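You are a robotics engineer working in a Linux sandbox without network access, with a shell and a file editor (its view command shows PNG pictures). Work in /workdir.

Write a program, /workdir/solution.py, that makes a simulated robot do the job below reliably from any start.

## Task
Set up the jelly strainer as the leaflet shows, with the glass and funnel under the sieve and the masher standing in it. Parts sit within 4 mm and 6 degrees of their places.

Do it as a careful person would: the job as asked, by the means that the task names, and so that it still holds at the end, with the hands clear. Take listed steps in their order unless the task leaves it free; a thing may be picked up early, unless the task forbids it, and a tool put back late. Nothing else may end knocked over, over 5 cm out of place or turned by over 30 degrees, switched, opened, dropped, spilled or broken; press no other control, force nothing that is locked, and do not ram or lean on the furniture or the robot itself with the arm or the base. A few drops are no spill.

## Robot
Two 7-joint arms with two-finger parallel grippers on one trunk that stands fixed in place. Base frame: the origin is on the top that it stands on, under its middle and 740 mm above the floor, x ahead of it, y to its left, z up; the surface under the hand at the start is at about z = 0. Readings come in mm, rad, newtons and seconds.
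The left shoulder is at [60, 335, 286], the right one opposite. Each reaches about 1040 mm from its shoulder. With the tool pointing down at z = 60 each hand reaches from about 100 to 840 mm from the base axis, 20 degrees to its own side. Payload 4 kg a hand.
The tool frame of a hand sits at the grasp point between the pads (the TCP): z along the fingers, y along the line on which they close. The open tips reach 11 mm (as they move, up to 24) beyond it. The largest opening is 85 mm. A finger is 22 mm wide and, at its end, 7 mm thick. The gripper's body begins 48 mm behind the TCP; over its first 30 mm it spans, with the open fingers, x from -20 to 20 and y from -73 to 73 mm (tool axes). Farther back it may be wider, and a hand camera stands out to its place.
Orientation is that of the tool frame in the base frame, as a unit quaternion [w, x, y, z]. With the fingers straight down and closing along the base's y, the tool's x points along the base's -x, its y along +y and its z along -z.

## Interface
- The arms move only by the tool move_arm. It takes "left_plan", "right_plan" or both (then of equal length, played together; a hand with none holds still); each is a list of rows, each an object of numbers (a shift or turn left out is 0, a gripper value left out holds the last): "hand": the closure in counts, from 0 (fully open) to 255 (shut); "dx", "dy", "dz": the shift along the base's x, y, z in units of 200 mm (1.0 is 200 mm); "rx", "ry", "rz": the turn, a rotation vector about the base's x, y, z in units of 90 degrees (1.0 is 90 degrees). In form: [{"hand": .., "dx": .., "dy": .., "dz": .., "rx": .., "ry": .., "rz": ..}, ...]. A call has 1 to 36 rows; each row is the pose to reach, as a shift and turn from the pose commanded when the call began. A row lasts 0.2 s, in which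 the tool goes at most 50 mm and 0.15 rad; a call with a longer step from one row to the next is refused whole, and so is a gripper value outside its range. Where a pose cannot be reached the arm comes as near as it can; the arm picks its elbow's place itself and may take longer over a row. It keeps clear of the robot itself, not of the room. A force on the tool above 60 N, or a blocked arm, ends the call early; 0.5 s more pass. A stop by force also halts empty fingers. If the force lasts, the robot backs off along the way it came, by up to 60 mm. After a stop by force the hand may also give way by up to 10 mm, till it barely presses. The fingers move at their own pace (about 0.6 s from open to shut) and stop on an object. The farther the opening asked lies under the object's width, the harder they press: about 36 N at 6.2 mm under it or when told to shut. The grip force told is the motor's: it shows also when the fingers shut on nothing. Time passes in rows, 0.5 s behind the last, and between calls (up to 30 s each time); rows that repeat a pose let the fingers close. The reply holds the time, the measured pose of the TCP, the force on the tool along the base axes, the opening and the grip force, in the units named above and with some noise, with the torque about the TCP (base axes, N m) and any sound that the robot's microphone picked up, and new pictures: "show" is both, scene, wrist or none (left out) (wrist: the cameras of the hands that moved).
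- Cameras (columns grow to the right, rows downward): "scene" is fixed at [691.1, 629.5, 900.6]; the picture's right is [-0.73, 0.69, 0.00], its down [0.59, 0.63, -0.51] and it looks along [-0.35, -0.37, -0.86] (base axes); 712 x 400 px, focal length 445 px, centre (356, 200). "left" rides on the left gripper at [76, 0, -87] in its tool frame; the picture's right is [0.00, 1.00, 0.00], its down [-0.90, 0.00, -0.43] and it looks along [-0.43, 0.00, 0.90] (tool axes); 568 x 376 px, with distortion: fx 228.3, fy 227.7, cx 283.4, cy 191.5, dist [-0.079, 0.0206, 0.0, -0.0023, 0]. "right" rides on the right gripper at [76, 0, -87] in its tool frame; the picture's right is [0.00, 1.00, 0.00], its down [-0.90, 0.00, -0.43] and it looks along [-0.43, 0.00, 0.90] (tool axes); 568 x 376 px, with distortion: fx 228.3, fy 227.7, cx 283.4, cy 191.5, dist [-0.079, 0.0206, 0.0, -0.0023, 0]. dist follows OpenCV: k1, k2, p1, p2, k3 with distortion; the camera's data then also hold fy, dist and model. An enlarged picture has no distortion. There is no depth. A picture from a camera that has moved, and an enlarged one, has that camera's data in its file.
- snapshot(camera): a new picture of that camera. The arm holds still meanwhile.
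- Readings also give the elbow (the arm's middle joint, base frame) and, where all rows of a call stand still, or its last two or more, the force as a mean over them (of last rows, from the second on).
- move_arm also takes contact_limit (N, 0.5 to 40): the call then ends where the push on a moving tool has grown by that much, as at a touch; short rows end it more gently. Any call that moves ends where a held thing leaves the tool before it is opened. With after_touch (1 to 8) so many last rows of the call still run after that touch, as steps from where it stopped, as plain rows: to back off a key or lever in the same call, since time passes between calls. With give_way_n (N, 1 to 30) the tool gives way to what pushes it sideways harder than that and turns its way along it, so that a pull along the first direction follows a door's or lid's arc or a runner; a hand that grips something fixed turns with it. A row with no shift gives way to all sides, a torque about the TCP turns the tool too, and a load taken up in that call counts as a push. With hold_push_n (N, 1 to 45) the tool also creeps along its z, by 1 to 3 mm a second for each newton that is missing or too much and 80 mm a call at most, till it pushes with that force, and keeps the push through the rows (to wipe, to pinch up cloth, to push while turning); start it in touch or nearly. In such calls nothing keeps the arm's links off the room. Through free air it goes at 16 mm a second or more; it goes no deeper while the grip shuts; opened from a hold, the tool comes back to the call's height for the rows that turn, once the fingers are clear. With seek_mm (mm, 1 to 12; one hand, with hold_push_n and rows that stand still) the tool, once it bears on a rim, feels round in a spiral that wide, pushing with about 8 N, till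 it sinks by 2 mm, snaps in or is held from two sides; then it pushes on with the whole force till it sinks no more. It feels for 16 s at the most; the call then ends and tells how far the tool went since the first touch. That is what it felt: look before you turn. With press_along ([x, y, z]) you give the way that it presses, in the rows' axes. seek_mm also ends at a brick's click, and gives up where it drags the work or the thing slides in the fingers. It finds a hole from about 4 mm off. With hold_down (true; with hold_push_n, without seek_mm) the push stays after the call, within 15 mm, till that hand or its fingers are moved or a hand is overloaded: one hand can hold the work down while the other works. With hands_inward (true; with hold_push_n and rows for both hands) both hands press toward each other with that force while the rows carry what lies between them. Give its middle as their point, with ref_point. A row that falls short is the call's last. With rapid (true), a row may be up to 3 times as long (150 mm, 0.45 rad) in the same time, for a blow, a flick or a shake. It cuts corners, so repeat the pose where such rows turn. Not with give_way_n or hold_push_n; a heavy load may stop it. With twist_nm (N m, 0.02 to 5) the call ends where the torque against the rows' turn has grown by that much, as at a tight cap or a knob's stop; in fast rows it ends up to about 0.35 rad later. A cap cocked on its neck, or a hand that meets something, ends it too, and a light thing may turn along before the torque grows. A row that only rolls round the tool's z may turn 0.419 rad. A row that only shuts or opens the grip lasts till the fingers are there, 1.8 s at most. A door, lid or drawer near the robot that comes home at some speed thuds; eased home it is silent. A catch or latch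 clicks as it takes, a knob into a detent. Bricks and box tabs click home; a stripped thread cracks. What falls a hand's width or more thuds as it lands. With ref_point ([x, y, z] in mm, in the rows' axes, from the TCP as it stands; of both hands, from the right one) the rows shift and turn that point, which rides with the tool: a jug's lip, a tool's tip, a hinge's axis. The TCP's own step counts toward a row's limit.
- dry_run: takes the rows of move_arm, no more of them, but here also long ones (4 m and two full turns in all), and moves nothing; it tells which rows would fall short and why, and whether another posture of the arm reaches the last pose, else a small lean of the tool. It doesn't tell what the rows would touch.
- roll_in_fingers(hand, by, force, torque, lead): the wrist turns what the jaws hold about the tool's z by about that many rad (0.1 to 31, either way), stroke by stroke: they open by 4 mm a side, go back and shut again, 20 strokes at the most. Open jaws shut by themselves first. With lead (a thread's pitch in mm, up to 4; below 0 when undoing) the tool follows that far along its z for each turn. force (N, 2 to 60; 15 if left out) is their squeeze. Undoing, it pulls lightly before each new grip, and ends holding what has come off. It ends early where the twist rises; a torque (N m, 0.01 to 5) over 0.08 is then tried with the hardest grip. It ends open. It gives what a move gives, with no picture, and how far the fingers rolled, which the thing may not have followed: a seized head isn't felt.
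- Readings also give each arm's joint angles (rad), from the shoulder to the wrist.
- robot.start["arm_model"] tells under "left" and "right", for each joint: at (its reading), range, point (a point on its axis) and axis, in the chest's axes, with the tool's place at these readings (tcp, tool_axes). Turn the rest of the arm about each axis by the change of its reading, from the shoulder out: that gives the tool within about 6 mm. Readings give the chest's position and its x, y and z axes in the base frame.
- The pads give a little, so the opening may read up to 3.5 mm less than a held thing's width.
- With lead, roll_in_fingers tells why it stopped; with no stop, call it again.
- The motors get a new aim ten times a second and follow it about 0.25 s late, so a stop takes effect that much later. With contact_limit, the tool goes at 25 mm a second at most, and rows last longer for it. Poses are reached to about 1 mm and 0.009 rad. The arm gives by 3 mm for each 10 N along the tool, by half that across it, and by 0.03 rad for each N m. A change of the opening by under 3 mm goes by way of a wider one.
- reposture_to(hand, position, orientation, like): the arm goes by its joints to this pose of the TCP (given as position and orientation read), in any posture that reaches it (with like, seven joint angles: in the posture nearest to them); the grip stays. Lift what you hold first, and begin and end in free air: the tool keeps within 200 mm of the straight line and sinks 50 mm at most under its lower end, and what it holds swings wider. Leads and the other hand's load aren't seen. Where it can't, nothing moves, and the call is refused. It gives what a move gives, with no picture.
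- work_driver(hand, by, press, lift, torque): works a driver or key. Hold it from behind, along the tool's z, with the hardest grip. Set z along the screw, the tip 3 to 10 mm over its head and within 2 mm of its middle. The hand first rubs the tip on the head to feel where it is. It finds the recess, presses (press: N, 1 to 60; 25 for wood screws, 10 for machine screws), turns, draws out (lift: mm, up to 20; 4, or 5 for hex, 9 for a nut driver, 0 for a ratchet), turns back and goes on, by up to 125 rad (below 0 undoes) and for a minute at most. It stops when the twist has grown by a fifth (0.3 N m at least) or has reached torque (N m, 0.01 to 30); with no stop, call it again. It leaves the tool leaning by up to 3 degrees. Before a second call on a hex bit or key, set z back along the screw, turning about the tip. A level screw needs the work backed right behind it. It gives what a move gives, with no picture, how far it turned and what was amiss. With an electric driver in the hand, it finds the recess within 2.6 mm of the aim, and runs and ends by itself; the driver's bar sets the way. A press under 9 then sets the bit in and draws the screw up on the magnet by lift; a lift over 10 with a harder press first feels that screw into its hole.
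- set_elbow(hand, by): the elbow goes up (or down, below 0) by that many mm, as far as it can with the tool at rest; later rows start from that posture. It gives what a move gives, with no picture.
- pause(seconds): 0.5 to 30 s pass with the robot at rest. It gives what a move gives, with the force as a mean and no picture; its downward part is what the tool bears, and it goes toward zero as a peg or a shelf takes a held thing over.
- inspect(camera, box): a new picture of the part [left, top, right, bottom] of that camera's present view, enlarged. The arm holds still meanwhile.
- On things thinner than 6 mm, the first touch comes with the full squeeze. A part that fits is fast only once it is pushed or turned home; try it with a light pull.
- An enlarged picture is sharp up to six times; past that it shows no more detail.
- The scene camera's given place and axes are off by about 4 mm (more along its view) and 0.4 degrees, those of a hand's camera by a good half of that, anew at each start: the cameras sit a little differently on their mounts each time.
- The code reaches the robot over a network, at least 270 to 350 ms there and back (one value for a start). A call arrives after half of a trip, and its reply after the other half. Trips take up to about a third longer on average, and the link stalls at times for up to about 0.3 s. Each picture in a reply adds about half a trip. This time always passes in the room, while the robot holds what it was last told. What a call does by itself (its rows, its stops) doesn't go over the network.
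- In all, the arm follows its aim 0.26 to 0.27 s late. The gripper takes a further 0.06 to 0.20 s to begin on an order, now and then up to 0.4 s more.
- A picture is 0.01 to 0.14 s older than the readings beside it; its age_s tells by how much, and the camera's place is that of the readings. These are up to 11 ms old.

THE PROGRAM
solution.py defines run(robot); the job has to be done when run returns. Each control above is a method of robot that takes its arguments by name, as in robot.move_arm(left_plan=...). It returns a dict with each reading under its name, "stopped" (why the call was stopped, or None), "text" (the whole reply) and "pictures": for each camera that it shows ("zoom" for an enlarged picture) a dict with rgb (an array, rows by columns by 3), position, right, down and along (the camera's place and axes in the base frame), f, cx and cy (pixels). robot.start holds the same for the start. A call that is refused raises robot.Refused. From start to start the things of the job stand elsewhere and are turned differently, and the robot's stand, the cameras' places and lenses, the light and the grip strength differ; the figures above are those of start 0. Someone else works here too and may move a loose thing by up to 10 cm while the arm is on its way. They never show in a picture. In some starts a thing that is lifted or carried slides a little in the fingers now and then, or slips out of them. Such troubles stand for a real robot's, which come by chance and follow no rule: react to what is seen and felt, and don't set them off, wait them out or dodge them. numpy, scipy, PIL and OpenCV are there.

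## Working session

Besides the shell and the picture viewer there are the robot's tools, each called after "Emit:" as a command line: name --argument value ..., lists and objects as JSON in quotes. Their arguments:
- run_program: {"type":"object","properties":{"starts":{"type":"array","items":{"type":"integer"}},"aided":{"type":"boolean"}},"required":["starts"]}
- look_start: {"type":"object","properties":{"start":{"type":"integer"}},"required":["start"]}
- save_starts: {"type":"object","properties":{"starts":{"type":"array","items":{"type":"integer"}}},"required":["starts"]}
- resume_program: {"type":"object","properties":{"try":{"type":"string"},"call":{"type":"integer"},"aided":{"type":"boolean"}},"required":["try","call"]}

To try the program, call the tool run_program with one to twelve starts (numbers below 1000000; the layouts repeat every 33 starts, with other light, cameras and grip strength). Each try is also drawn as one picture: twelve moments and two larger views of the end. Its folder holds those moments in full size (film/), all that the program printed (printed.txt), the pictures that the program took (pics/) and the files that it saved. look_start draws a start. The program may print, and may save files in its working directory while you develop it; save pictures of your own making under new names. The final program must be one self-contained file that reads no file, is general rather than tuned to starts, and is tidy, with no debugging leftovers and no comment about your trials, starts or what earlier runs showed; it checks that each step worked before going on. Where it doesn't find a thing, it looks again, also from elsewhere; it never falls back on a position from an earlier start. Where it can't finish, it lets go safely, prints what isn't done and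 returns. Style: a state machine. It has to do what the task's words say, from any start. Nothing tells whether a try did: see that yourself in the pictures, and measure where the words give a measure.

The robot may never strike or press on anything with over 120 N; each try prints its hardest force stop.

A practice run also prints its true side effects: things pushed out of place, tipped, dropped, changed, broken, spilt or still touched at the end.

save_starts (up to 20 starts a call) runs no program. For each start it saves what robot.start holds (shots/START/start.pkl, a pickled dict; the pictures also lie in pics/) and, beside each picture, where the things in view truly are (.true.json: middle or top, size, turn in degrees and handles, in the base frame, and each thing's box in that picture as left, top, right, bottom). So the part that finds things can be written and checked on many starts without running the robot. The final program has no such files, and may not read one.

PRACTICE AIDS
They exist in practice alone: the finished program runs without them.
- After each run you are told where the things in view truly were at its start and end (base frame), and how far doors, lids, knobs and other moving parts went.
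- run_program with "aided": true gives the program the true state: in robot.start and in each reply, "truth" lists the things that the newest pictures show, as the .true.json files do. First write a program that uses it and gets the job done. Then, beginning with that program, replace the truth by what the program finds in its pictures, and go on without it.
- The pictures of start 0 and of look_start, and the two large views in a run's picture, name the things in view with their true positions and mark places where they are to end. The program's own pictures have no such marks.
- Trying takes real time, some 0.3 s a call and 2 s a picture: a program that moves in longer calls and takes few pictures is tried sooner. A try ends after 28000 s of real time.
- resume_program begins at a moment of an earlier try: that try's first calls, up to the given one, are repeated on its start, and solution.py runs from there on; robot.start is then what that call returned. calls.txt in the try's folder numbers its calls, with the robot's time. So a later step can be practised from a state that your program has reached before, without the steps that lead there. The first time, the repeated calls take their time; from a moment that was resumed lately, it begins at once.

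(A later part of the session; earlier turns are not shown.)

```bash
cd /workdir; sed -n 520,1030p solution.py
```

```text
        tool = camera_frame(picture) @ np.linalg.inv(self.told_mount)
        return View(picture, tool @ self.mount, tool, self.opening)

    def look(self, points=None):
        """A new picture: the whole view, or enlarged on the given points."""
        if points is None:
            return self.view(self.robot.snapshot(camera=self.side)["pictures"][self.side])
        size = np.array(self.lens["rgb"].shape[1::-1])
        pixels = View(self.lens, self.tool @ self.mount).project(points)
        low, high = np.clip(pixels.min(0), 0, size - 60), np.clip(pixels.max(0), 60, size)
        half = np.maximum(high - low, 60) / 2
        middle = np.clip((low + high) / 2, half, size - half)
        box = [int(edge) for edge in np.r_[middle - half, middle + half]]
        return self.view(self.robot.inspect(camera=self.side, box=box)["pictures"]["zoom"])


# ---------------------------------------------------------------- shapes

class Lathe:
    """A round solid. Its profile of (radius, height) runs outward, up and back inward."""

    def __init__(self, profile, at=(0, 0, 0)):
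        self.at = np.array(at, float)
        self.r, self.z = np.array(profile, float).T
        self.dr, self.dz = np.diff(self.r), np.diff(self.z)
        self.dz[self.dz == 0] = 1e-3

    def shifted(self, by):
        return Lathe(np.c_[self.r, self.z], self.at + by)

    def outline(self, eye, spacing):
        """Points on the contours and sharp rims that face the eye, with their directions."""
        eye = eye - self.at
        far, bearing = np.hypot(*eye[:2]) + 1e-6, np.arctan2(eye[1], eye[0])
        limit = self.r[:-1] * self.dz + self.dr * (eye[2] - self.z[:-1])
        sharp = abs(wrap(np.diff(np.arctan2(self.dz, self.dr)))) > 42 * DEG
        points, directions = [np.zeros((0, 3))], [np.zeros((0, 3))]
        for i in range(1, len(self.dr)):
            count = int(np.clip(2 * np.pi * self.r[i] / spacing, 12, 72))
            angles = np.linspace(0, 2 * np.pi, count, endpoint=False)
            lower, upper = (self.dz[j] * far * np.cos(angles) > limit[j] for j in (i - 1, i))
            angles = bearing + angles[lower | upper if sharp[i - 1] else lower != upper]
            points.append(self.r[i] * heading(angles) + self.z[i] * UP)
            directions.append(heading(angles + np.pi / 2))
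        for i in np.flatnonzero(abs(limit) < abs(self.dz) * far):
            for angle in bearing + np.array([-1, 1]) * np.arccos(limit[i] / (self.dz[i] * far)):
                start = self.r[i] * heading(angle) + self.z[i] * UP
                line = along_line(start, self.dr[i] * heading(angle) + self.dz[i] * UP, eye, spacing)
                points.append(line[0])
                directions.append(line[1])
        return np.concatenate(points) + self.at, np.concatenate(directions)

    def hides(self, points, eye):
        start, ray = (points - self.at)[..., None], unit(eye - points)[..., None]
        level, climb = self.r[:-1] * self.dz + self.dr * (start[:, 2] - self.z[:-1]), self.dr * ray[:, 2]
        a = self.dz ** 2 * (ray[:, :2] ** 2).sum(1) - climb ** 2 + 1e-12
        b = self.dz ** 2 * (ray[:, :2] * start[:, :2]).sum(1) - climb * level
        c = self.dz ** 2 * (start[:, :2] ** 2).sum(1) - level ** 2
        root = np.sqrt(np.maximum(b * b - a * c, 0))
        distance = np.array([root - b, -root - b]) / a
        share = (start[:, 2] + distance * ray[:, 2] - self.z[:-1]) / self.dz
        crossed = (root > 1e-3 * self.dz ** 2) & (distance > 1) & (share > 0) & (share < 1)
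        return crossed.any((0, 2))


class Brick:
    """A box between two corners."""

    def __init__(self, low, high):
        self.bounds = np.sort(np.array([low, high], float), axis=0)

    def outline(self, eye, spacing):
        facing, lines = np.array([eye < self.bounds[0], eye > self.bounds[1]]), []
        for along, a, b in ((0, 1, 2), (1, 2, 0), (2, 0, 1)):
            for i, j in ((0, 0), (0, 1), (1, 0), (1, 1)):
                if facing[i, a] or facing[j, b]:
                    start = self.bounds[0].copy()
                    start[[a, b]] = self.bounds[i, a], self.bounds[j, b]
                    span = np.eye(3)[along] * (self.bounds[1] - self.bounds[0])
                    lines.append(along_line(start, span, eye, spacing))
        return tuple(np.concatenate(column) for column in zip(*lines))

    def hides(self, points, eye):
        distances = (self.bounds[:, None] - points) / (unit(eye - points) + 1e-12)
        return np.maximum(distances.min(0).max(1), 0) + 1 < distances.max(0).min(1)


class Wires:
    """Straight edges, each given by its two ends."""

    def __init__(self, ends):
        self.ends = np.array(ends, float)

    def outline(self, eye, spacing):
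        lines = [along_line(start, end - start, eye, spacing / 2) for start, end in self.ends]
        return tuple(np.concatenate(column) for column in zip(*lines))

    def hides(self, points, eye):
        return np.zeros(len(points), bool)


def along_line(start, span, eye, spacing):
    count = int(np.clip(np.linalg.norm(np.cross(span, unit(eye - start - span / 2))) / spacing + 0.5, 0, 30))
    return start + (np.arange(count)[:, None] + 0.5) / max(count, 1) * span, np.tile(unit(span), (count, 1))


def ring(radius, height, count=12):
    return radius * heading(np.arange(count) * 2 * np.pi / count) + height * UP


@dataclass(frozen=True, eq=False, repr=False)
class Kind:
    """What one kind of thing looks like."""
    name: str
    pieces: list        # its solids
    radius: float
    height: float
    tint: str           # its colour, as a key of TINTS
    body: np.ndarray    # points that show that colour
    around: np.ndarray  # points that do not
    period: float = 0   # the turn after which it looks the same; 0 if it is round
    lying: float = 0    # the lean at which it rests on its side; 0 if it does not

    @property
    def middle(self):
        return self.height / 2 * UP

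    @property
    def slender(self):
        return self.height > 4 * self.radius

    def hull(self, margin=0.0):
        return np.r_[ring(self.radius + margin, -margin / 2), ring(self.radius + margin, self.height + margin / 2)]

    @cached_property
    def skin(self):
        """Points all over a thing that is made of round solids."""
        rings = [piece.at + ring(r, z, 4 * int(r / 16 + 1)) for piece in self.pieces
                 for r0, z0, dr, dz in zip(piece.r, piece.z, piece.dr, piece.dz) if dz > 0.1
                 for r, z in np.linspace((r0, z0), (r0 + dr, z0 + dz), int(dz / 20) + 2)]
        return np.unique(np.concatenate(rings).round(1), axis=0)

    def resting(self, lean):
        """Its pose on the table at this lean, with its middle over the origin."""
        pose = frame(axes=Rotation.from_rotvec((0, lean, 0)).as_matrix()) @ frame(-self.middle)
        return frame(-place(pose, self.skin)[:, 2].min() * UP) @ pose

    def on_its_side(self):
        """Points that show its colour when it lies on its side, and points that do not."""
        pose, steps = self.resting(self.lying), np.arange(-126, 127, 14)
        grid = table_grid(steps, steps).reshape(-1, 3) + place(pose, self.middle)
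        apart = np.linalg.norm(grid[:, None, :2] - place(pose, self.skin)[:, :2], axis=-1).min(1)
        core = self.middle + (self.skin[::len(self.skin) // 60 * 2 + 1] - self.middle) * (0.5, 0.5, 0.85)
        return place(pose, core), grid[(apart > 16) & (apart < 30)]


TRIPOD = ring(70, 0, 3)
BLOCK_HOLES = np.array([(-50, 0, 8), (0, 0, 8), (50, 0, 8)], float)
FOOT_PLATE, SOCKET_TOP, LEG_SHOULDER = 13.0, 47.0, 178.0
FUNNEL_LEDGE, SIEVE_FLANGE, SIEVE_FLOOR = 14.0, 69.0, 3.8

FOOT = Kind(
    "foot",
    [Lathe([(0, 0), (86, 0), (86, 10), (0, 10)])]
    + [Lathe([(11.5, 13), (11.5, SOCKET_TOP), (6, SOCKET_TOP), (6, 13)], at) for at in TRIPOD],
    86, 47, "blue", np.r_[ring(20, 10, 6), ring(50, 10), ring(76, 10)], ring(105, 0), 120 * DEG)
HOOP = Kind(
    "hoop",
    [Lathe([(52, 0), (56, 0), (56, 16), (49, 16), (49, 0), (52, 0)])]
    + [Lathe([(11, 0), (11, 10), (4.6, 10), (4.6, 0)], at) for at in TRIPOD],
    81, 16, "blue", ring(52.5, 15, 24), np.r_[ring(25, 0), ring(95, 0, 6)], 120 * DEG)
FUNNEL = Kind(
    "funnel",
    [Lathe([(19, 0), (20.5, 0), (20.5, 14), (28, 14), (40, 36), (40, 46), (37, 46), (37, 36), (18.2, 15),
            (17.5, 0), (19, 0)])],
    40, 46, "red", np.r_[ring(33, 46), ring(22, 46, 6)], ring(70, 25), lying=62 * DEG)
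GLASS = Kind(
    "glass",
    [Lathe([(0, 0), (25.5, 0), (28, 4), (28, 61), (25.5, 70), (25.5, 78), (22.5, 78), (22.5, 70), (25, 4)])],
    28, 78, "white", np.r_[ring(19, 15, 6), ring(20, 42, 6), ring(21, 72, 8)], ring(62, 39), lying=90 * DEG)
SIEVE = Kind(
    "sieve",
    [Lathe([(0, 0), (25, 0), (46, 52), (48, 69), (55, 69), (55, 72), (48, 72), (48, 84), (45, 84), (45, 69),
            (43, 52), (22.3, SIEVE_FLOOR), (0, SIEVE_FLOOR)])],
    55, 84, "grey", np.r_[ring(39, 84), ring(20, 84, 6)], ring(85, 50), lying=67 * DEG)
MASHER = Kind(
    "masher",
    [Lathe([(0, 0), (20.5, 0), (24, 21), (21.5, 38), (11, 58), (11, 97), (15, 106.5), (15, 116), (8, 122),
            (0, 122)])],
    24, 122, "beech", np.r_[ring(16, 22, 8), ring(5, 60, 3), ring(5, 85, 3), ring(8, 110, 3)], ring(50, 10),
    lying=95 * DEG)
LEG = Kind(
    "leg",
    [Lathe([(0, 0), (4.6, 0), (6, 2), (6, LEG_SHOULDER), (4, LEG_SHOULDER), (4, 191), (1.5, 197),
            (0, 197)])],
    6, 197, "white", np.linspace((0, 0, 5), (0, 0, 175), 18), ring(20, 90), lying=90 * DEG)
BLOCK = Kind(
    "leg block", [Brick((-80, -35, 0), (80, 35, 38))],
    88, 38, "brown", corners((-70, -35, 0, 35, 70), (-25, 0, 25), (38,)),
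    np.r_[corners((-60, 0, 60), (-62, 62), (19,)), corners((-105, 105), (-15, 15), (19,))], np.pi)
SHEET = np.array([(-210, -95, 3), (210, -95, 3), (210, 52, 264), (-210, 52, 264)], float)
LEAFLET = Kind(
    "leaflet", [Wires(np.stack([SHEET, np.roll(SHEET, 1, axis=0)], 1))],
    230, 265, "paper", np.linspace(np.linspace((-190, -86, 20), (190, -86, 20), 7),
                                   np.linspace((-190, 38, 240), (190, 38, 240), 7), 4).reshape(-1, 3),
    np.r_[corners((-180, -90, 0, 90, 180), (-120,), (0,)), corners((-240, 240), (-100, -60), (0,))], 2 * np.pi)
QUINCE = Kind("quince", [], 48, 92, "yellow", np.r_[ring(24, 42), ring(8, 60, 3)], ring(75, 42))

# ---------------------------------------------------------------- fitting shapes to pictures

EDGE_CHANNELS = np.array([[1.5, -1.5, 0], [0, -1.5, 1.5], [1 / 3, 1 / 3, 1 / 3]], np.float32)


def nudged(pose, pivot, change):
    """The pose shifted along and turned about the axes of the pivot frame."""
    move = frame(change[:3], Rotation.from_rotvec(change[3:]).as_matrix())
    return pivot @ move @ np.linalg.inv(pivot) @ pose


def visible_outline(view, pieces, pose, others, step=4.0):
    """The outline's points in sight, about step pixels apart, and their directions."""
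    eye = view.camera[:3, 3]
    local_eye = place(np.linalg.inv(pose), eye)
    spacing = step * np.linalg.norm(local_eye) / view.picture["f"]
    points, directions = (np.concatenate(column) for column in
                          zip(*(piece.outline(local_eye, spacing) for piece in pieces)))
    points, directions = place(pose, points), directions @ pose[:3, :3].T
    seen = view.sample(view.unhidden, view.project(points)[None])[0] > 0.5
    for solids, where in [(pieces, pose)] + list(others):
        inverse = np.linalg.inv(where)
        for solid in solids:
            seen &= ~solid.hides(place(inverse, points), place(inverse, eye))
    return points[seen], directions[seen]


def edges_across(view, points, directions, pivot, reach):
    """For each outline point: how it moves across itself with the pose, and the edges on that line."""
    pixels = view.project(points)
    normals = unit(view.project(points + 0.1 * directions) - pixels)[:, ::-1] * (1, -1)
    axes = pivot[:3, :3].T
    motions = np.concatenate([np.broadcast_to(axes[:, None], (3,) + points.shape),
                              np.cross(axes[:, None], points - pivot[:3, 3])])
    slopes = ((view.project(points + 1e-3 * motions) - pixels) * normals).sum(-1).T / 1e-3
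    line = pixels[:, None] + np.arange(-reach - 2, reach + 3)[:, None] * normals[:, None]
    colours = view.sample(view.smooth, line) @ EDGE_CHANNELS.T
    contrast = np.linalg.norm(colours[:, 2:] - colours[:, :-2], axis=-1)
    before, here, after = contrast[:, :-2], contrast[:, 1:-1], contrast[:, 2:]
    peak = (here > before) & (here >= after) & (view.sample(view.unhidden, line)[:, 2:-2] > 0.5)
    nearby = cv2.dilate(here, np.ones((1, 9), np.uint8))
    faint = 0.06 * colours[:, 2:-2, 2] + 1
    strength = peak * here ** 2 / (here ** 2 + faint ** 2) * np.sqrt(here / (nearby + 1e-9))
    offsets = np.arange(-reach, reach + 1) + peak * 0.5 * (after - before) / (2 * here - before - after + 1e-9)
    return slopes, strength, offsets


@dataclass
class Fit:
    pose: np.ndarray
    match: float = 0.0  # the share of the outline in sight that lies on edges
    points: int = 0


def best_of(fits):
    return max(fits, key=lambda fit: fit.match)


def fit_outline(views, pieces, guess, spread, pivot=None, others=()):
    """The pose near the guess at which the outline lies best on the pictures' edges.

    The spread tells how far off the guess may be, along and about the axes of the pivot.
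    """
    pivot, spread = guess if pivot is None else pivot, np.array(spread, float)
    change = np.zeros(6)
    if spread[5] > 0.4:  # so wide a turn is searched in thirds
        starts = [nudged(guess, pivot, spread * (0, 0, 0, 0, 0, turn)) for turn in (0, 1.15, -1.15)]
        return best_of(fit_outline(views, pieces, start, spread * (1, 1, 1, 1, 1, 0.4), pivot, others)
                       for start in starts)

    def measure(reach):
        pose, found = nudged(guess, pivot, change * spread), []
        moved_pivot = pivot @ frame((change * spread)[:3])
        for view in views:
            points, directions = visible_outline(view, pieces, pose, others)
            if len(points) >= 8:
                glare = view.sample(view.glare, view.project(points)[None])[0].min(-1)
                found.append((*edges_across(view, points, directions, moved_pivot, reach), glare))
        if not found:
            raise Setback("nothing of it is in sight")
        slopes, strength, offsets, glare = (np.concatenate(column) for column in zip(*found))
        return slopes * spread, strength, offsets, glare

    dice, reach = np.random.default_rng(0), 70
    trials = dice.uniform(-1.8, 1.8, (300 * np.count_nonzero(spread), 6)) * (spread > 0)
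    trials *= np.linspace(0, 1, len(trials))[:, None] ** 0.25
    try:
        for blur in (4.0, 2.0, 1.0):
            slopes, strength, _, _ = measure(reach)
            blur = np.clip(0.15 * (trials @ slopes.T).std(), 0.8, blur)
            field = np.exp(grey_dilation(np.log(strength + 1e-4), mode="nearest",
                                         structure=-0.5 * (np.arange(-10, 11)[None] / blur) ** 2))
            for _ in range(np.count_nonzero(spread) - 1):
                columns = np.clip(((trials - change) @ slopes.T).round().astype(int) + reach, 0, 2 * reach)
                scores = field[np.arange(len(slopes)), columns].mean(1) - 0.006 * (trials ** 2).sum(1)
                elite = trials[np.argsort(-scores)[:len(trials) // 20]]
                a, b, c = elite[dice.integers(len(elite), size=(3, len(trials) - len(elite)))]
                trials = np.r_[elite, a + dice.uniform(0, 0.9, (len(a), 1)) * (b - c)]
            change = elite[0]
        for width in (2.0, 1.4, 1.0, 1.0):
            slopes, strength, offsets, glare = measure(6)
            weights = strength * np.exp(-0.5 * (offsets / width) ** 2)
            best = np.arange(len(slopes)), weights.argmax(1)
            weighted = slopes.T * weights[best] / 4
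            change = change + np.linalg.solve(weighted @ slopes + np.eye(6), weighted @ offsets[best] - change)
    except Setback:
        return Fit(guess)
    match = np.average(weights[best], weights=1 - 0.8 * glare)
    return Fit(nudged(guess, pivot, change * spread), match, len(slopes))


def fit_held(views, kind, guess):
    """The pose of a part in the fingers of the first view's hand, where it may have slid down or swung."""
    tool = views[0].tool
    best = fit_outline(views, kind.pieces, guess, (1, 0.7, 0.5, 0.005, 0.01, 0.01), tool)
    bar = best.match + 0.06
    for drop, swing in product((0, 7, 14, 21, 28), (0, 0.2, -0.2)):
        start = frame(-drop * UP) @ nudged(guess, tool, np.array([0, 0, 0, 0, swing, 0]))
        fit = fit_outline(views, kind.pieces, start, (3.5, 1, 3, 0.02, 0.07, 0.03), tool)
        if fit.match > bar and fit.points > 0.7 * best.points:
            best, bar = fit, fit.match
    return best


def fit_fallen(views, kind, guess, others=()):
    """The pose of a part that may stand, lean or lie in any way near the guess."""
    def fit(start, shift, swing):
        spread = (shift, shift, shift * (1 + kind.height / 200), swing, swing, kind.period * swing)
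        found = fit_outline(views, kind.pieces, start, spread, start @ frame(kind.middle), others)
        whole = sum(len(visible_outline(view, kind.pieces, found.pose, ())[0]) for view in views)
        found.match *= min(found.points / (0.95 * whole + 1), 1) ** 0.3  # for what it buries in other things
        return found

    def refined(start):
        return fit(fit(start, 5, 0.08).pose, 2, 0.03)

    spot = upright(*place(guess, kind.middle)[:2], 4, yaw_of(guess))
    attitudes = [(lean, turn) for lean in (0, np.pi) for turn in np.arange(0, kind.period or 0.1, 40 * DEG)]
    attitudes += [(kind.lying, turn) for turn in np.arange(12) * 30 * DEG if kind.lying]
    attitudes += [(50 * DEG, turn) for turn in np.arange(9) * 40 * DEG if kind.slender]
    starts = [guess] + [spot @ upright(0, 0, 0, turn) @ kind.resting(lean) for lean, turn in attitudes]
    if guess[2, 3] > SOCKET_TOP and not toppled(guess):
        starts += [nudged(guess, guess, np.r_[4 * UP, lean]) for lean in ring(18 * DEG, 0, 6)]
    rough = sorted((fit(start, 7, 0.15) for start in starts), key=lambda one: one.match)
    best = best_of(refined(one.pose) for one in rough[-4:])
    if kind is LEG:  # its shaft fits either way round, and anywhere along itself
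        starts = [nudged(best.pose, best.pose @ frame(kind.middle), np.array([0, 0, slide, flip, 0, 0]))
                  for slide, flip in product((-36, -18, 0, 18, 36), (0, np.pi))]
        best = best_of([best] + [refined(fit(start, 5, 0.15).pose) for start in starts])
    return best


def calibrate(views, mount, guesses):
    """The camera's true mount and the foot's pose, from where the foot seems to be in several views."""
    fits = [fit_outline([view], FOOT.pieces, guess, (4, 4, 3, 0.01, 0.01, 0.03))
            for view, guess in zip(views, guesses)]
    marks = np.r_[TRIPOD + SOCKET_TOP * UP, ring(60, FOOT_PLATE, 3) * (-1, -1, 1)]
    seen = [view.project(place(fit.pose, marks)) for view, fit in zip(views, fits)]
    spread = np.array([3, 3, 3, 0.006, 0.006, 0.006, 30, 30, 0.3])

    def unpack(values):
        x, y, yaw = (values * spread)[6:] + np.r_[guesses[0][:2, 3], yaw_of(guesses[0])]
        return nudged(mount, mount, (values * spread)[:6]), upright(x, y, 0, yaw)

    def misses(values):
        trial_mount, foot = unpack(values)
        pixels = [View(view.picture, view.tool @ trial_mount).project(place(foot, marks)) for view in views]
        return np.r_[np.ravel(np.subtract(pixels, seen)), 0.5 * values]

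    solution = least_squares(misses, np.zeros(9))
    return unpack(solution.x) + (np.sqrt(np.mean(solution.fun ** 2)),)

# ---------------------------------------------------------------- finding things on the table

# Lower and upper bounds of redness, blueness and brightness, counted from the table's own.
TINTS = {
    "table": ((-0.06, -0.1, -0.7), (0.07, 0.07, 0.5)),
    "blue": ((-9, 0.33, -9), (-0.24, 9, 9)),
    "red": ((0.45, -9, -9), (9, 9, 9)),
    "white": ((-0.3, 0.07, -0.2), (-0.06, 0.33, 9)),
    "grey": ((-0.27, 0.16, -1.5), (-0.08, 0.4, 0.2)),
    "beech": ((0.032, -0.26, -9), (0.22, -0.02, 9)),
    "brown": ((0.068, -0.2, -9), (0.3, 0.11, 0.0)),
    "paper": ((-0.17, 0.0, -9), (-0.035, 0.22, 0.1)),
    "yellow": ((-0.2, -9, -9), (0.15, -0.27, 9)),
}
# Shade and warm light redden the table too; for the woods, so much of all three counts as redness.
REDNESS = {"beech": (1, 0, 0.125), "brown": (1, 0.9, 0)}
CELL = 5.0
TABLE = table_grid(np.arange(-220, 900, CELL), np.arange(-900, 900, CELL))


def peak(values):
    return np.unravel_index(values.argmax(), values.shape)


def tinted(colours, tint):
    low, high = np.array(TINTS[tint], np.float32)
    if tint in REDNESS:
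        colours = np.dstack([colours @ np.array(REDNESS[tint], np.float32), colours[..., 1:]])
    inside = np.minimum(colours - low, high - colours) / np.array([0.04, 0.04, 0.2], np.float32)
    return np.clip(inside + 0.5, 0, 1).prod(-1)


class Survey:
    """What a set of wide views tells about where things stand."""

    def __init__(self, views):
        self.views, self.layers = views, {}

    def layer(self, tint, height):
        """For each place at this height: the share of the views that show the tint there."""
        if (tint, height) not in self.layers:
            votes, voters = 0.0, 0.2
            for view in self.views:
                pixels = view.project(TABLE + height * UP)
                seen = view.sample(view.unhidden, pixels)
                votes = votes + seen * view.sample(tinted(view.colour - view.table_colour, tint), pixels)
                voters = voters + seen
            self.layers[tint, height] = votes / voters
        return self.layers[tint, height]

    def wood(self, share):
        """Where so many of the views show the table top, without specks and small gaps."""
        cells = cv2.morphologyEx(np.uint8(self.layer("table", 0) > share), cv2.MORPH_OPEN, np.ones((5, 5)))
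        return cv2.morphologyEx(cells, cv2.MORPH_CLOSE, np.ones((21, 21)))

    @cached_property
    def inland(self):
        """How far each place lies inside the hull of the robot's stand and the table top round it."""
        stand = np.uint8((abs(TABLE[..., 0] - 20) < 40) & (abs(TABLE[..., 1]) < 380))
        stretches = cv2.findContours(self.wood(0.3) | stand, cv2.RETR_EXTERNAL, cv2.CHAIN_APPROX_SIMPLE)[0]
        top = cv2.fillConvexPoly(stand, cv2.convexHull(max(stretches, key=cv2.contourArea)), 1)
        return CELL * cv2.distanceTransform(top, cv2.DIST_L2, 3)

    @property
    def bare(self):
        """How far the bare table top reaches round each place."""
        return np.minimum(CELL * cv2.distanceTransform(self.wood(0.4), cv2.DIST_L2, 3), self.inland - 40)

    def clutter(self, taken):
        """Low solids for the wide patches of the table that are neither bare nor taken."""
        untaken = clearance(taken, TABLE[:, :, None], 0) > 15
        cells = np.uint8(untaken & (self.layer("table", 0) < 0.3) & (self.inland > 20))
        cells = cv2.morphologyEx(cells, cv2.MORPH_OPEN, np.ones((2, 2)))
        cells = cv2.morphologyEx(cells, cv2.MORPH_CLOSE, np.ones((15, 15))) * untaken
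        radii = CELL * cv2.distanceTransform(cells, cv2.DIST_L2, 3) * (np.linalg.norm(TABLE, axis=-1) < 850)
        while radii.max() > 60:
            centre, radius = TABLE[peak(radii)], radii.max()
            radii[np.linalg.norm(TABLE - centre, axis=-1) < radius] = 0
            yield Slab(frame(centre), 100, radius=radius)

    def share(self, tint, points):
        return np.mean([np.roll(self.layer(tint, 20 * round(z / 20)), (-round(x / CELL), -round(y / CELL)), (0, 1))
                        for x, y, z in points], axis=0)

    def candidates(self, kind, taken, count, lying=False):
        """The places, outside the taken ones, where the colours look most like this kind."""
        body, around = kind.on_its_side() if lying else (kind.body, kind.around)
        period = np.pi if lying else kind.period
        yaws = np.arange(0, period, 7.5 * DEG) if period >= np.pi else [0.0]
        stances = [upright(0, 0, height, yaw) for yaw in yaws for height in ((0, 15) if lying else (0,))]
        scores = np.array([self.share(kind.tint, place(stance, body))
                           - self.share(kind.tint, place(stance, around)) for stance in stances])
        possible = np.linalg.norm(TABLE, axis=-1) < 820 if kind is LEAFLET else self.inland > 0.7 * kind.radius
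        best = scores.max(0) * possible
        room = clearance(taken, TABLE[:, :, None] + (40 if lying else 5) * UP, 0)
        best[room < np.clip(kind.radius - 10, 5, 20)] = 0
        for _ in range(count):
            cell = peak(best)
            if best[cell] < 0.15:
                break
            pose = frame(TABLE[cell]) @ stances[scores[:, cell[0], cell[1]].argmax()]
            yield pose @ kind.resting(kind.lying) if lying else pose, best[cell]
            best[np.linalg.norm(TABLE - TABLE[cell], axis=-1) < 60] = 0

    def nearest_views(self, kind, guess):
        """The three views that show a thing best."""
        def merit(view):
            seen = view.sample(view.unhidden, view.project(place(guess, kind.body))[None]).mean()
            return seen ** 2 / np.linalg.norm(view.camera[:3, 3] - guess[:3, 3])

        return sorted(self.views, key=merit)[-3:]

    def confirm(self, kind, guess):
        """The mean of an upright outline's fits in the views that show the place best."""
        shift, turn = 6 + kind.radius / 25, 24 / kind.radius if kind.period >= np.pi else kind.period / 3.4
        fits = [fit_outline([view], kind.pieces, guess, (shift, shift, 0, 0, 0, turn))
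                for view in self.nearest_views(kind, guess)]
        fits = sorted((fit for fit in fits if fit.points), key=lambda fit: fit.match * np.sqrt(fit.points))
        if not fits:
            return Fit(guess)
        match = np.average([fit.match for fit in fits], weights=[fit.points for fit in fits])
        return Fit(fits[-1].pose, match, fits[-1].points)

    def fits(self, kind, taken, known, hints, others):
        """Fits at the known and the likely places, and how well the colour speaks for each.

        If hints is None the thing stands on the table; else it may be at a hint, or lie anywhere.
        """
        guesses = [] if kind is LEG else list(self.candidates(kind, taken, 8 if kind is LEAFLET else 3))
        guesses = [(pose, 0.5) for pose in known] + guesses
        if hints is None:
```

```bash
cd /workdir; sed -n 1030,1540p solution.py
```

```text
        if hints is None:
            return [(self.confirm(kind, guess), colour) for guess, colour in guesses]
        guesses = guesses[:3] + [(hint, 0.5) for hint in hints]
        if kind.lying:
            guesses += self.candidates(kind, taken, 3, lying=True)
        return [(fit_fallen(self.nearest_views(kind, guess), kind, guess, others), colour)
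                for guess, colour in guesses]

    def find(self, kind, taken, known, doubted, hints, others):
        """The likeliest pose of this kind, or None. Each doubt about a place halves its rating."""
        best, best_rating = None, 0.01
        for fit, colour in self.fits(kind, taken, known, hints, others):
            doubts = sum(np.linalg.norm(place(fit.pose - pose, kind.middle)) < 30 for pose in doubted)
            rating = colour * fit.match ** 2 / 2 ** doubts
            if rating > best_rating:
                best, best_rating = fit.pose, rating
        return best

    def wall(self, outward):
        """How far to this side the table meets a wall; infinite if none is in sight."""
        strip = table_grid(np.arange(120, 480, CELL), outward * np.arange(200, 1200, CELL))
        seen = warm = wood = np.zeros(strip.shape[:2], bool)
        for view in self.views:
            pixels = view.project(strip)
            shown = view.sample(view.unhidden - view.glare.max(-1), pixels) > 0.5
            colour = view.sample(view.colour, pixels) - view.table_colour
            seen, warm = seen | shown, warm | shown & (colour[..., 0] + 0.1 * colour[..., 2].clip(0) > -0.045)
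            wood = wood | shown & (tinted(colour, "table") > 0.5)
        seen, warm, wood = (cells.sum(0).reshape(-1, 4).mean(1) * CELL for cells in (seen, warm, wood))
        bands = np.flatnonzero(seen >= 60)
        last_warm, last_wood = (bands[some[bands] > 0.1 * seen[bands]].max(initial=-1) for some in (warm, wood))
        return 200 + 4 * CELL * (min(last_wood, last_warm) + 1) if (bands > last_warm).sum() >= 8 else np.inf


# ---------------------------------------------------------------- the leaflet's steps

STEEPEST = 58 * DEG  # the tool's greatest tilt from straight down
PLAY = 1.2           # of the funnel, the sieve and the masher in the parts that bear them


@dataclass(frozen=True, eq=False)
class Grip:
    """Where the pads take a part."""
    leans: tuple         # of the part, in degrees, between which it is used
    heights: tuple       # on the part, the best first
    widths: tuple        # between which the opening reads while they hold it
    opening: float       # on the way there and away
    beyond: float = 0.0  # how far beyond the TCP they touch
    radius: float = 0.0  # of the rim that they pinch; 0 if they span the part

    def frames(self, part):
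        """The frames, in the part's own, that the tool may have."""
        tilts = np.array([12, 24, 34] + [45, 56, 73, 90, 107, 124, 135] * int(toppled(part))) * DEG
        sides = (90 * DEG, -90 * DEG) if self.radius else (90 * DEG,)
        for height, tilt, side in product(self.heights, np.r_[0, tilts, -tilts], sides):
            height += 7 * abs(np.sin(tilt)) * bool(self.radius) * np.sign(np.cos(tilt))
            yield tool_frame([-self.radius, 0, height, side, tilt, 0]) @ frame(-self.beyond * UP)

    def takes(self, kind, part, hold):
        """The tool's poses for this frame that close on a level line and keep off the ground."""
        skin, poses = place(part, kind.skin), []
        for tool in (pose @ hold for pose in alike(kind, part)):
            if -tool[2, 2] > np.cos(STEEPEST) and abs(tool[2, 1]) < 0.22:
                apart = np.linalg.norm(skin[:, :2] - place(tool, self.beyond * UP)[:2], axis=1)
                ground = skin[apart < kind.radius + 20, 2].min()
                half = self.widths[0] / 2 + 8
                tips = place(tool, corners((-11, 11), (-half, half), (tip_reach(np.mean(self.widths)),)))
                poses.append(raised(tool_pose(tool), max(ground * (ground > 4) + 1.2 - tips[:, 2].min(), 0)))
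        return np.reshape(poses, (-1, 6))


STANDING, LYING, INVERTED, FALLEN = (0, 25), (25, 150), (150, 180), (25, 180)
GRIPS = {  # the best first
    GLASS: [Grip(STANDING, (50,), (44, 59), 80), Grip(FALLEN, (42, 56, 20), (44, 59), 68, 11)],
    FUNNEL: [Grip(STANDING, (41,), (72, 83), 85, -10), Grip(LYING, (41,), (72, 83), 85),
             Grip(INVERTED, (-3,), (33, 58), 64, 11)],
    LEG: [Grip(STANDING, (160,), (6, 15), 36), Grip(FALLEN, (105, 135, 165, 60), (6, 15), 24, 15)],
    HOOP: [Grip((0, 180), (9.5,), (3, 12), 28, 17, 52.5)],
    SIEVE: [Grip((0, 150), (79.5,), (2, 10), 22, 19, 46.5), Grip(INVERTED, (8,), (48, 68), 80, 8)],
    MASHER: [Grip(STANDING, (108,), (18, 33), 55), Grip(FALLEN, (78, 66, 92, 108), (18, 33), 42, 10),
             Grip(LYING, (24,), (40, 51), 60, 10)],
}


@dataclass(frozen=True, eq=False)
class Step:
    kind: Kind
    seat: np.ndarray     # where its underside belongs, in the foot's frame
    depth: float         # how far it goes in
    bearer: Kind = None  # the kind of part on which it rests and is centred

    def lift(self, part):
        """How far the part has to rise to come free."""
        return self.depth + 14 if self.kind is LEG or part[2, 3] > SOCKET_TOP else 20


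GLASS_SEAT = FOOT_PLATE * UP
FUNNEL_SEAT = GLASS_SEAT + (GLASS.height - FUNNEL_LEDGE) * UP
HOOP_SEAT = (FOOT_PLATE + LEG_SHOULDER) * UP
SIEVE_SEAT = HOOP_SEAT + (HOOP.height - SIEVE_FLANGE) * UP
STEPS = [
    Step(GLASS, GLASS_SEAT, SOCKET_TOP - FOOT_PLATE),
    Step(FUNNEL, FUNNEL_SEAT, FUNNEL_LEDGE, GLASS),
    *(Step(LEG, socket + FOOT_PLATE * UP, SOCKET_TOP - FOOT_PLATE) for socket in TRIPOD),
    Step(HOOP, HOOP_SEAT, LEG.height - LEG_SHOULDER, LEG),
    Step(SIEVE, SIEVE_SEAT, SIEVE_FLANGE + 4, HOOP),
    Step(MASHER, SIEVE_SEAT + SIEVE_FLOOR * UP, SIEVE.height - SIEVE_FLOOR, SIEVE),
]


def alike(kind, pose):
    """The poses in which a thing of this kind looks as it does in the given one."""
    if toppled(pose) and not kind.period:  # begin with its y axis level
        pose = pose @ upright(0, 0, 0, np.arctan2(pose[2, 1], pose[2, 0]))
    return [pose @ upright(0, 0, 0, turn) for turn in np.arange(0, 2 * np.pi - 0.01, kind.period or 15 * DEG)]


@dataclass(frozen=True, eq=False)
class Seat:
    """A place in which a part is to stand."""
    kind: Kind
    pose: np.ndarray
    depth: float

    def puttings(self, tool, held):
        """The tool's poses that would put the held part there."""
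        pose = self.pose if self.kind.period else upright(*self.pose[:3, 3], yaw_of(tool @ held))
        tools = [one @ np.linalg.inv(held) for one in alike(self.kind, pose)]
        return np.reshape([tool_pose(one) for one in tools if -one[2, 2] > np.cos(STEEPEST + 0.2)], (-1, 6))


class Bed(Seat):
    """A bare place on which a part is to be laid on its side, with its top toward the frame's x."""

    def puttings(self, tool, held):
        def miss(pitch):
            part = tool_frame([0, 0, 0, 0, pitch, 0]) @ held
            return abs(lean_of(part) - (self.kind.lying or 48 * DEG)) + 0.05 * abs(pitch)

        best, poses = min(np.linspace(-STEEPEST, STEEPEST, 59), key=miss), []
        for pitch in {best, np.clip(best, -46 * DEG, 46 * DEG)}:
            tool = tool_frame([0, 0, 0, 0, pitch, 0])
            tool = np.linalg.inv(ground_under(self.kind, tool @ held)) @ tool
            poses += [tool_pose(self.pose @ upright(0, 0, 0, turn * DEG) @ tool)
                      for turn in (0, 8, -8) if miss(pitch) < 24 * DEG]
        return np.reshape(poses, (-1, 6))


def ground_under(kind, part):
    """The level frame on which a toppled part lies, with x toward its top."""
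    x, y, _ = place(part, kind.middle)
    return upright(x, y, place(part, kind.skin)[:, 2].min(), np.arctan2(part[1, 2], part[0, 2]))


def own_seat(kind, part, depth):
    """The place in which a part stands or lies."""
    return Bed(kind, ground_under(kind, part), depth) if toppled(part) else Seat(kind, part, depth)


class Bench:
    """What is known of the things on the table."""

    def __init__(self):
        self.poses = {}                       # of the things that stand by themselves, by kind
        self.doubted = defaultdict(list)      # where a closer look did not show a kind
        self.upset = {}                       # the kinds that may have fallen, and where to look first
        self.stocked = list(BLOCK_HOLES)      # the holes of the block that hold a leg
        self.chosen = None                    # the hole of the leg that is being fetched
        self.built = {}                       # for each step done, its part's place in the foot's frame
        self.clutter, self.walls, self.bare = [], [], None

    def sought(self):
        """The kinds to look for: the plainest first, and last those that may have fallen."""
        loose = {step.kind for step in STEPS if step not in self.built} - {LEG}
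        kinds = [kind for kind in (FOOT, HOOP, FUNNEL, BLOCK, SIEVE, GLASS, MASHER, LEG, LEAFLET)
                 if kind in {FOOT, BLOCK, LEAFLET, *loose, *self.upset}]
        return sorted(kinds, key=lambda kind: kind in self.upset)

    def doubt(self, kind):
        """Notes that a thing was not found as it was expected."""
        if kind in self.poses:
            self.doubted[kind].append(self.poses[kind])
        if kind not in (FOOT, BLOCK, LEG):
            self.upset.setdefault(kind, [])

    def take_stock(self, survey, columns, in_hand):
        """Finds everything anew. Returns the kinds that are missing."""
        if LEG not in self.upset and self.poses.pop(LEG, None) is not None:
            self.stocked.append(self.chosen)
        taken = MAST[:1] + columns
        self.bare = np.minimum(survey.bare, clearance(taken, TABLE[:, :, None], 30))
        quinces = [Slab(pose, QUINCE.height, radius=QUINCE.radius)
                   for pose, colour in survey.candidates(QUINCE, taken, 4) if colour > 0.4]
        taken, missing = taken + quinces, []
        for kind in self.sought():
            if kind is in_hand:
                continue
            known = [self.poses[kind]] if kind in self.poses else []
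            shape = replace(FOOT, pieces=FOOT.pieces + self.built_pieces()) if kind is FOOT else kind
            pose = survey.find(shape, taken, known, self.doubted[kind], self.upset.get(kind), self.fixtures())
            if pose is not None:
                self.note(kind, pose)
                taken = taken + self.solids(kind)
            elif kind is not LEAFLET and (kind is not BLOCK or self.stocked):
                missing.append(kind)
        self.clutter = quinces + list(survey.clutter(taken))
        return missing

    def note_walls(self, survey):
        """Notes the walls at the sides, with room for cupboards. They lie well beyond the work."""
        self.walls = []
        for outward in (1, -1):
            beyond = [outward * pose[1, 3] + 250 for kind, pose in self.poses.items() if kind not in self.upset]
            distance = max(survey.wall(outward), *beyond, 0)
            if np.isfinite(distance):
                self.walls += [Slab(upright(0, outward * (distance + 200)), 2000, (2000, 200)),
                               Slab(upright(0, outward * distance, 600), 1400, (2000, 130))]

    def note(self, kind, pose):
        """Notes a roughly measured pose. The foot and the block keep the order of their holes."""
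        known = self.poses.get(kind)
        if kind in (FOOT, BLOCK) and known is not None:
            pose = min(alike(kind, pose), key=lambda one: abs(wrap(yaw_of(one) - yaw_of(known))))
            if kind is FOOT and abs(place(pose, TRIPOD) - place(known, TRIPOD)).max() < 4:
                return
        self.poses[kind] = pose

    def solids(self, kind):
        pose = self.poses[kind]
        if kind is LEAFLET:
            slope = Rotation.from_rotvec((-np.arctan2(*(SHEET[2] - SHEET[1])[1:]), 0, 0)).as_matrix()
            return [Slab(pose @ frame((0, SHEET[0, 1], 0), slope), 305, (225, 6)),
                    Slab(pose @ upright(0, 70), kind.height, (225, 30))]
        if kind is BLOCK:
            return [Slab(pose, kind.height, (80, 35))] + [
                Slab(pose @ frame(hole), LEG.height, radius=LEG.radius) for hole in self.stocked]
        if kind is FOOT:
            return ([Slab(pose, FOOT_PLATE, radius=kind.radius)]
                    + [Slab(pose @ frame(socket), SOCKET_TOP, radius=12) for socket in TRIPOD]
                    + [Slab(pose @ frame(at), step.kind.height, radius=min(step.kind.radius, 56))
                       for step, at in self.built.items()])
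        if kind is HOOP:
            return [Slab(pose @ frame(piece.at), piece.z.max(), radius=piece.r.max()) for piece in kind.pieces]
        return [Slab(pose, kind.height, radius=kind.radius)]

    def obstacles(self, but=None):
        return MAST + self.walls + self.clutter + [
            solid for kind in self.poses if kind is not but for solid in self.solids(kind)]

    def built_pieces(self, but=None):
        return [piece.shifted(at) for step, at in self.built.items() if step is not but
                for piece in step.kind.pieces]

    def fixtures(self, but=None):
        """The stand and the leg block as they are now: their pieces, and their poses."""
        pieces = {FOOT: FOOT.pieces + self.built_pieces(but),
                  BLOCK: BLOCK.pieces + [LEG.pieces[0].shifted(hole) for hole in self.stocked]}
        return [(pieces[kind], self.poses[kind]) for kind in pieces if kind in self.poses]

    def next_part(self, kind):
        """The pose of the part to be taken; of legs, the one in the block nearest to the foot."""
        if kind is LEG and self.stocked and LEG not in self.poses and LEG not in self.upset:
            self.stocked.sort(key=lambda hole: gap(self.poses[BLOCK] @ frame(hole), self.poses[FOOT]))
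            self.chosen = self.stocked.pop(0)
            self.poses[LEG] = self.poses[BLOCK] @ frame(self.chosen)
        if kind not in self.poses:
            self.upset.setdefault(kind, [])
            raise Lost(f"the {kind.name} has not been found")
        return self.poses[kind]

    def seat(self, step):
        """Where a step's part goes: as near to its place as its play in the part under it allows."""
        centre = np.mean([at for done, at in self.built.items() if done.kind is step.bearer] or [step.seat], axis=0)
        aside = (centre - step.seat) * (1, 1, 0)
        aside = unit(aside) * max(np.linalg.norm(aside) - PLAY, 0)
        return Seat(step.kind, self.poses[FOOT] @ frame(step.seat + aside), step.depth)

    def offset(self, step, part):
        """How far the middle of a step's part is from its place, in the foot's frame."""
        return place(np.linalg.inv(self.poses[FOOT]) @ part, step.kind.middle) - step.kind.middle - step.seat

    def sits_right(self, step, part, within=3.2):
        return np.linalg.norm(self.offset(step, part)) < within and lean_of(part) < 5 * DEG

    def tick_off(self, step, part):
        self.built[step] = step.seat + self.offset(step, part) * (1, 1, 0)
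        for notes in (self.poses, self.upset, self.doubted):
            notes.pop(step.kind, None)

    def reopen(self, step):
        """Notes that a step's part was not seen to sit right."""
        self.built.pop(step, None)
        self.upset[step.kind] = [self.seat(step).pose]

    def loose_near(self, step, points, within):
        """The other steps whose parts lie loose so near to the points, the nearest first."""
        apart = {other: clearance(self.solids(other.kind), points, 0) for other in STEPS
                 if other not in self.built and other.kind in self.poses and other.kind is not step.kind}
        return sorted((other for other in apart if apart[other] < within), key=apart.get)

    def ways_out(self, kind, obstacles):
        """The free ways to push a part or one end of it.

        Each is where the finger tips begin, their stroke, the part's shift, and its room after that.
        """
        part = self.poses[kind]
        axis = place(part, np.linspace(0 * UP, kind.height * UP, 7))
        pushes = [(axis, 60), (axis, 110)] + [(axis[:3], 50), (axis[-3:], 50)] * kind.slender
        for (pushed, length), way in product(pushes, ring(1, 0, 24)):
            middle = pushed.mean(0)
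            room = clearance(obstacles, pushed + np.linspace(0, length, 9)[:, None, None] * way, 0)
            on_table = self.bare[peak(-np.linalg.norm(TABLE - middle - length * way, axis=-1))] > 10
            whole, across = pushed is axis, toppled(part) and abs(way @ part[:3, 2]) < 0.5
            if on_table and (whole or across) and room.min() > min(room[0], kind.radius) - 3:
                offsets = middle - place(part, kind.skin)
                behind = 24 + (offsets @ way)[abs(offsets @ np.cross(UP, way)) < 30].max()
                start = np.r_[(middle - behind * way)[:2], min(middle[2], 10)]
                stroke = (behind - kind.radius / 2 + length) * way
                yield start, stroke, length * way, min(room[-1] - kind.radius, 70 * whole)

    def clearings(self, kind, points):
        """The roomiest place about each of the points, each apart from the others."""
        room = np.minimum(self.bare + 20, clearance(self.obstacles(but=kind), TABLE[:, :, None], 0))
        for point in points:
            merit = np.minimum(room, 170) - 0.25 * np.linalg.norm(TABLE - point, axis=-1)
            merit[room < max(kind.radius, kind.height / 2)] = -np.inf
            if np.isfinite(merit.max()):
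                spot = TABLE[peak(merit)]
                room[np.linalg.norm(TABLE - spot, axis=-1) < 130] = 0
                yield frame(spot)


# ---------------------------------------------------------------- planning for both arms

CARRY_HEIGHT = 130.0  # of the finger tips or the load over the table
HOVER = 28.0          # of a part over what it goes into
STALE = 2500.0        # what a grip costs more for each time that it has been tried


@dataclass
class Plan:
    """How a part is to be taken somewhere."""
    arm: Arm
    grip: Grip
    tools: list  # the frames in which the tool may take it, the best first
    seat: Seat
    cost: float


class Team:
    """The two arms at the bench: where they can go, and how."""

    def __init__(self, robot, bench):
        self.bench, self.arms = bench, [Arm(robot, side) for side in ("left", "right")]
        self.free = []                                     # the arms that may move
        self.tried = defaultdict(lambda: deque(maxlen=4))  # the grips planned lately, by arm and step

    @property
    def ready(self):
        return [arm for arm in self.free if arm.calibrated]

    def enlist(self, views):
        """Frees the arms that the views show to be far enough from the walls."""
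        self.bench.note_walls(Survey(views))
        self.free = [arm for arm in self.arms
                     if arm in self.free or clearance(self.bench.walls, arm.chain.shoulder[None], 0) > 210]

    def other(self, arm):
        return self.arms[arm is self.arms[0]]

    def obstacles(self, arm):
        other = self.other(arm)
        return self.bench.obstacles() + other.chain.rods(other.joints)

    def surroundings(self, arm, kind, work):
        """The obstacles other than this kind of part, once the other arm is parked away from the work."""
        other = self.other(arm)
        rests = self.rests(other, work)
        parked = other.chain.posture(rests)[0][0] if len(rests) else other.joints
        return self.bench.obstacles(but=kind) + other.chain.rods(parked)

    @staticmethod
    def way(arm, joints, start, goals, balls, obstacles, sink=0.0):
        """The number of the first goal that has a clear way, and that way; or None."""
        for number, goal in enumerate(goals):
            poses = arm.chain.route(joints, start, goal, balls, obstacles, balls[:, 2].max() + CARRY_HEIGHT, sink)
            if poses is not None:
                return number, poses
        return None

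    def travel(self, arm, goals, sink=0.0, detour=True):
        """Goes to the first of the goals that has a clear way, and returns its number.

        If none has, it goes by way of a resting pose, where it takes a plainer posture.
        """
        balls, obstacles = arm.balls(), self.obstacles(arm)
        arm.raise_elbow(balls, obstacles)
        found = self.way(arm, arm.joints, arm.pose, goals, balls, obstacles, sink)
        rests = self.rests(arm, [frame(goals[0][:3])]) if not found and detour and len(goals) else []
        if len(rests):
            self.travel(arm, [*rests, raised(arm.pose, 120), raised(arm.pose, 60)], detour=False)
            arm.swing(cheapest(rests, np.linalg.norm((rests - arm.pose)[:, :3], axis=1), 5), balls, obstacles)
            return self.travel(arm, goals, sink, detour=False)
        trouble = arm.glide(found[1]) if found else f"the {arm.side} arm has no clear way"
        if trouble:
            raise Setback(trouble)
        arm.raise_elbow(balls, obstacles)
        return found[0]

    def rests(self, arm, work):
        """The arm's resting poses: first those that keep well away from the places of work."""
        rests = arm.rests[np.isfinite(arm.chain.strain(arm.rests, [0], arm.balls(), self.bench.walls))]
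        away = np.min([np.linalg.norm(rests[:, :2] - pose[:2, 3], axis=1) for pose in work], axis=0)
        return rests[np.argsort(-np.minimum(away, 320), kind="stable")] if arm in self.free else rests[:0]

    def park(self, arm, work):
        rests = self.rests(arm, work)
        if len(rests) and np.linalg.norm(rests[0, :3] - arm.pose[:3]) > 10:
            self.travel(arm, rests)

    def face(self, arm, point, before_camera, shunned, pitch=12 * DEG):
        """Brings the point to that place before the camera, if it can, with a yaw far from the shunned ones."""
        poses = attitudes(pitch + np.array([-22, -7, 8, 23]) * DEG)
        poses[:, :3] = point - tool_axes(poses) @ place(arm.mount, before_camera)
        cost = arm.chain.strain(poses, [-15, 0], arm.balls(), self.obstacles(arm)) + 100 * abs(poses[:, 4] - pitch)
        for yaw in shunned:
            cost += 200 * np.exp(-wrap(poses[:, 3] - yaw) ** 2 / 3 * len(shunned))
        goals = cheapest(poses, cost, 6)
        if len(goals):
            self.travel(arm, goals)
            arm.rest()
        return len(goals) > 0

    @staticmethod
    def hovers(arm, starts, seat, held, balls, obstacles):
        """The tool's poses with the part over its seat, and what each costs from each of the starts."""
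        poses = arm.chain.unwound(seat.puttings(tool_frame(starts[0]), held))
        rises = [0, max(seat.depth + HOVER, CARRY_HEIGHT - seat.pose[2, 3])]
        strain = arm.chain.strain(poses, rises, balls, obstacles)
        twist = abs(arm.chain.unwound(starts)[:, 3, None] - poses[:, 3])
        return raised(poses, seat.depth + HOVER), strain + 20 * twist + tilting(poses)

    def picks(self, arm, step, part, seat):
        """The best plan to take the part to a seat with this arm, or None."""
        obstacles = self.surroundings(arm, step.kind, [part, seat.pose])
        plans = (self.picks_by(grip, arm, step, part, seat, obstacles)
                 for grip in GRIPS[step.kind] if grip.leans[0] <= lean_of(part) / DEG <= grip.leans[1])
        return next((plan for plan in plans if plan.tools), None)

    def picks_by(self, grip, arm, step, part, seat, obstacles):
        balls, takes, costs = hand_balls(grip.opening), np.zeros((0, 6)), np.zeros(0)
        for number, hold in enumerate(grip.frames(part)):
            poses = grip.takes(step.kind, part, hold)
            taking = arm.chain.strain(poses, [0, 70, CARRY_HEIGHT], balls, obstacles) + tilting(poses)
            if np.isfinite(taking).any():
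                putting = self.hovers(arm, poses, seat, np.linalg.inv(hold), balls, obstacles)[1]
                takes = np.r_[takes, poses]
                costs = np.r_[costs, taking + putting.min(1, initial=np.inf) + 3 * number]
        for poses in self.tried[arm, step]:
            apart = takes[:, None] - poses
            apart[..., 3:] = 60 * wrap(apart[..., 3:])
            costs += STALE * (np.linalg.norm(apart, axis=-1) < 25).any(1)
        good = []
        for number in cheapest(np.arange(len(takes)), costs, 12):
            held, start = np.linalg.inv(tool_frame(takes[number])) @ part, raised(takes[[number]], step.lift(part))
            hovers, strains = self.hovers(arm, start, seat, held, balls, obstacles)
            loaded = np.r_[balls, load_balls(step.kind, held)] + (0, 0, 0, 6)
            joints = arm.chain.posture(start)[0][0]
            if self.way(arm, joints, start[0], cheapest(hovers, strains[0], 3), loaded, obstacles):
                good.append(number)
            if len(good) == 3:
                break
        cost = costs[good].min(initial=np.inf) + 0.4 * max(gap(part, frame(arm.chain.shoulder)) - 450, 0)
        return Plan(arm, grip, [tool_frame(pose) for pose in takes[good]], seat, cost)

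    def spare_seats(self, kind):
        """Where a part may be stood up or laid down for a new grip, the best first."""
        points = [(380, aside * arm.outward, 0) for aside in (100, 300) for arm in self.ready]
        spots = list(self.bench.clearings(kind, points))
        return [Seat(kind, spot, 0) for spot in spots if kind is not LEG] + [
            Bed(kind, spot @ upright(0, 0, 0, turn * DEG), 0)
            for turn, spot in product((90, -90, 45, -45, 135, -135, 0, 180), spots)]

    def can_take(self, step, part, seat):
        return any(self.picks(arm, step, part, seat) for arm in self.ready)

    def wedged(self, step, part):
        """Whether the part cannot even be lifted and put back."""
        return not self.can_take(step, part, own_seat(step.kind, part, 0))

    def leads_on(self, step, bed):
        """Whether a part that lies on the bed can be set upright from there."""
        seat = self.bench.seat(step) if step.kind is LEG else Seat(step.kind, bed.pose, 0)
        return self.can_take(step, bed.pose @ step.kind.resting(step.kind.lying), seat)

    def assign(self, step, part, favourite, due):
        """The best plan to take a part to its seat, if it is due, or else to a spare one; or None."""
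        seats, makeshift = [self.bench.seat(step)] * due, None
        for seat in seats + (self.spare_seats(step.kind) if toppled(part) or not due else []):
            plans = filter(None, (self.picks(arm, step, part, seat) for arm in self.ready))
            plan = min(plans, key=lambda one: one.cost + 40 * (one.arm is not favourite), default=None)
            if plan and plan.cost < 2 * STALE and (not isinstance(seat, Bed) or self.leads_on(step, seat)):
                return plan
            makeshift = makeshift or plan
        return makeshift

    def shove(self, step):
        """The arm, the first pose and the stroke of shut fingers that best push a part free; or None."""
        kind, part, balls, options = step.kind, self.bench.poses[step.kind], hand_balls(0), []
        hands = attitudes(np.array([0, 20, -20, 36, -36, 50, -50]) * DEG)
        hands[:, :3] = -tip_reach(0) * tool_axes(hands)[:, :, 2] + 9 * abs(np.sin(hands[:, 4, None])) * UP
```

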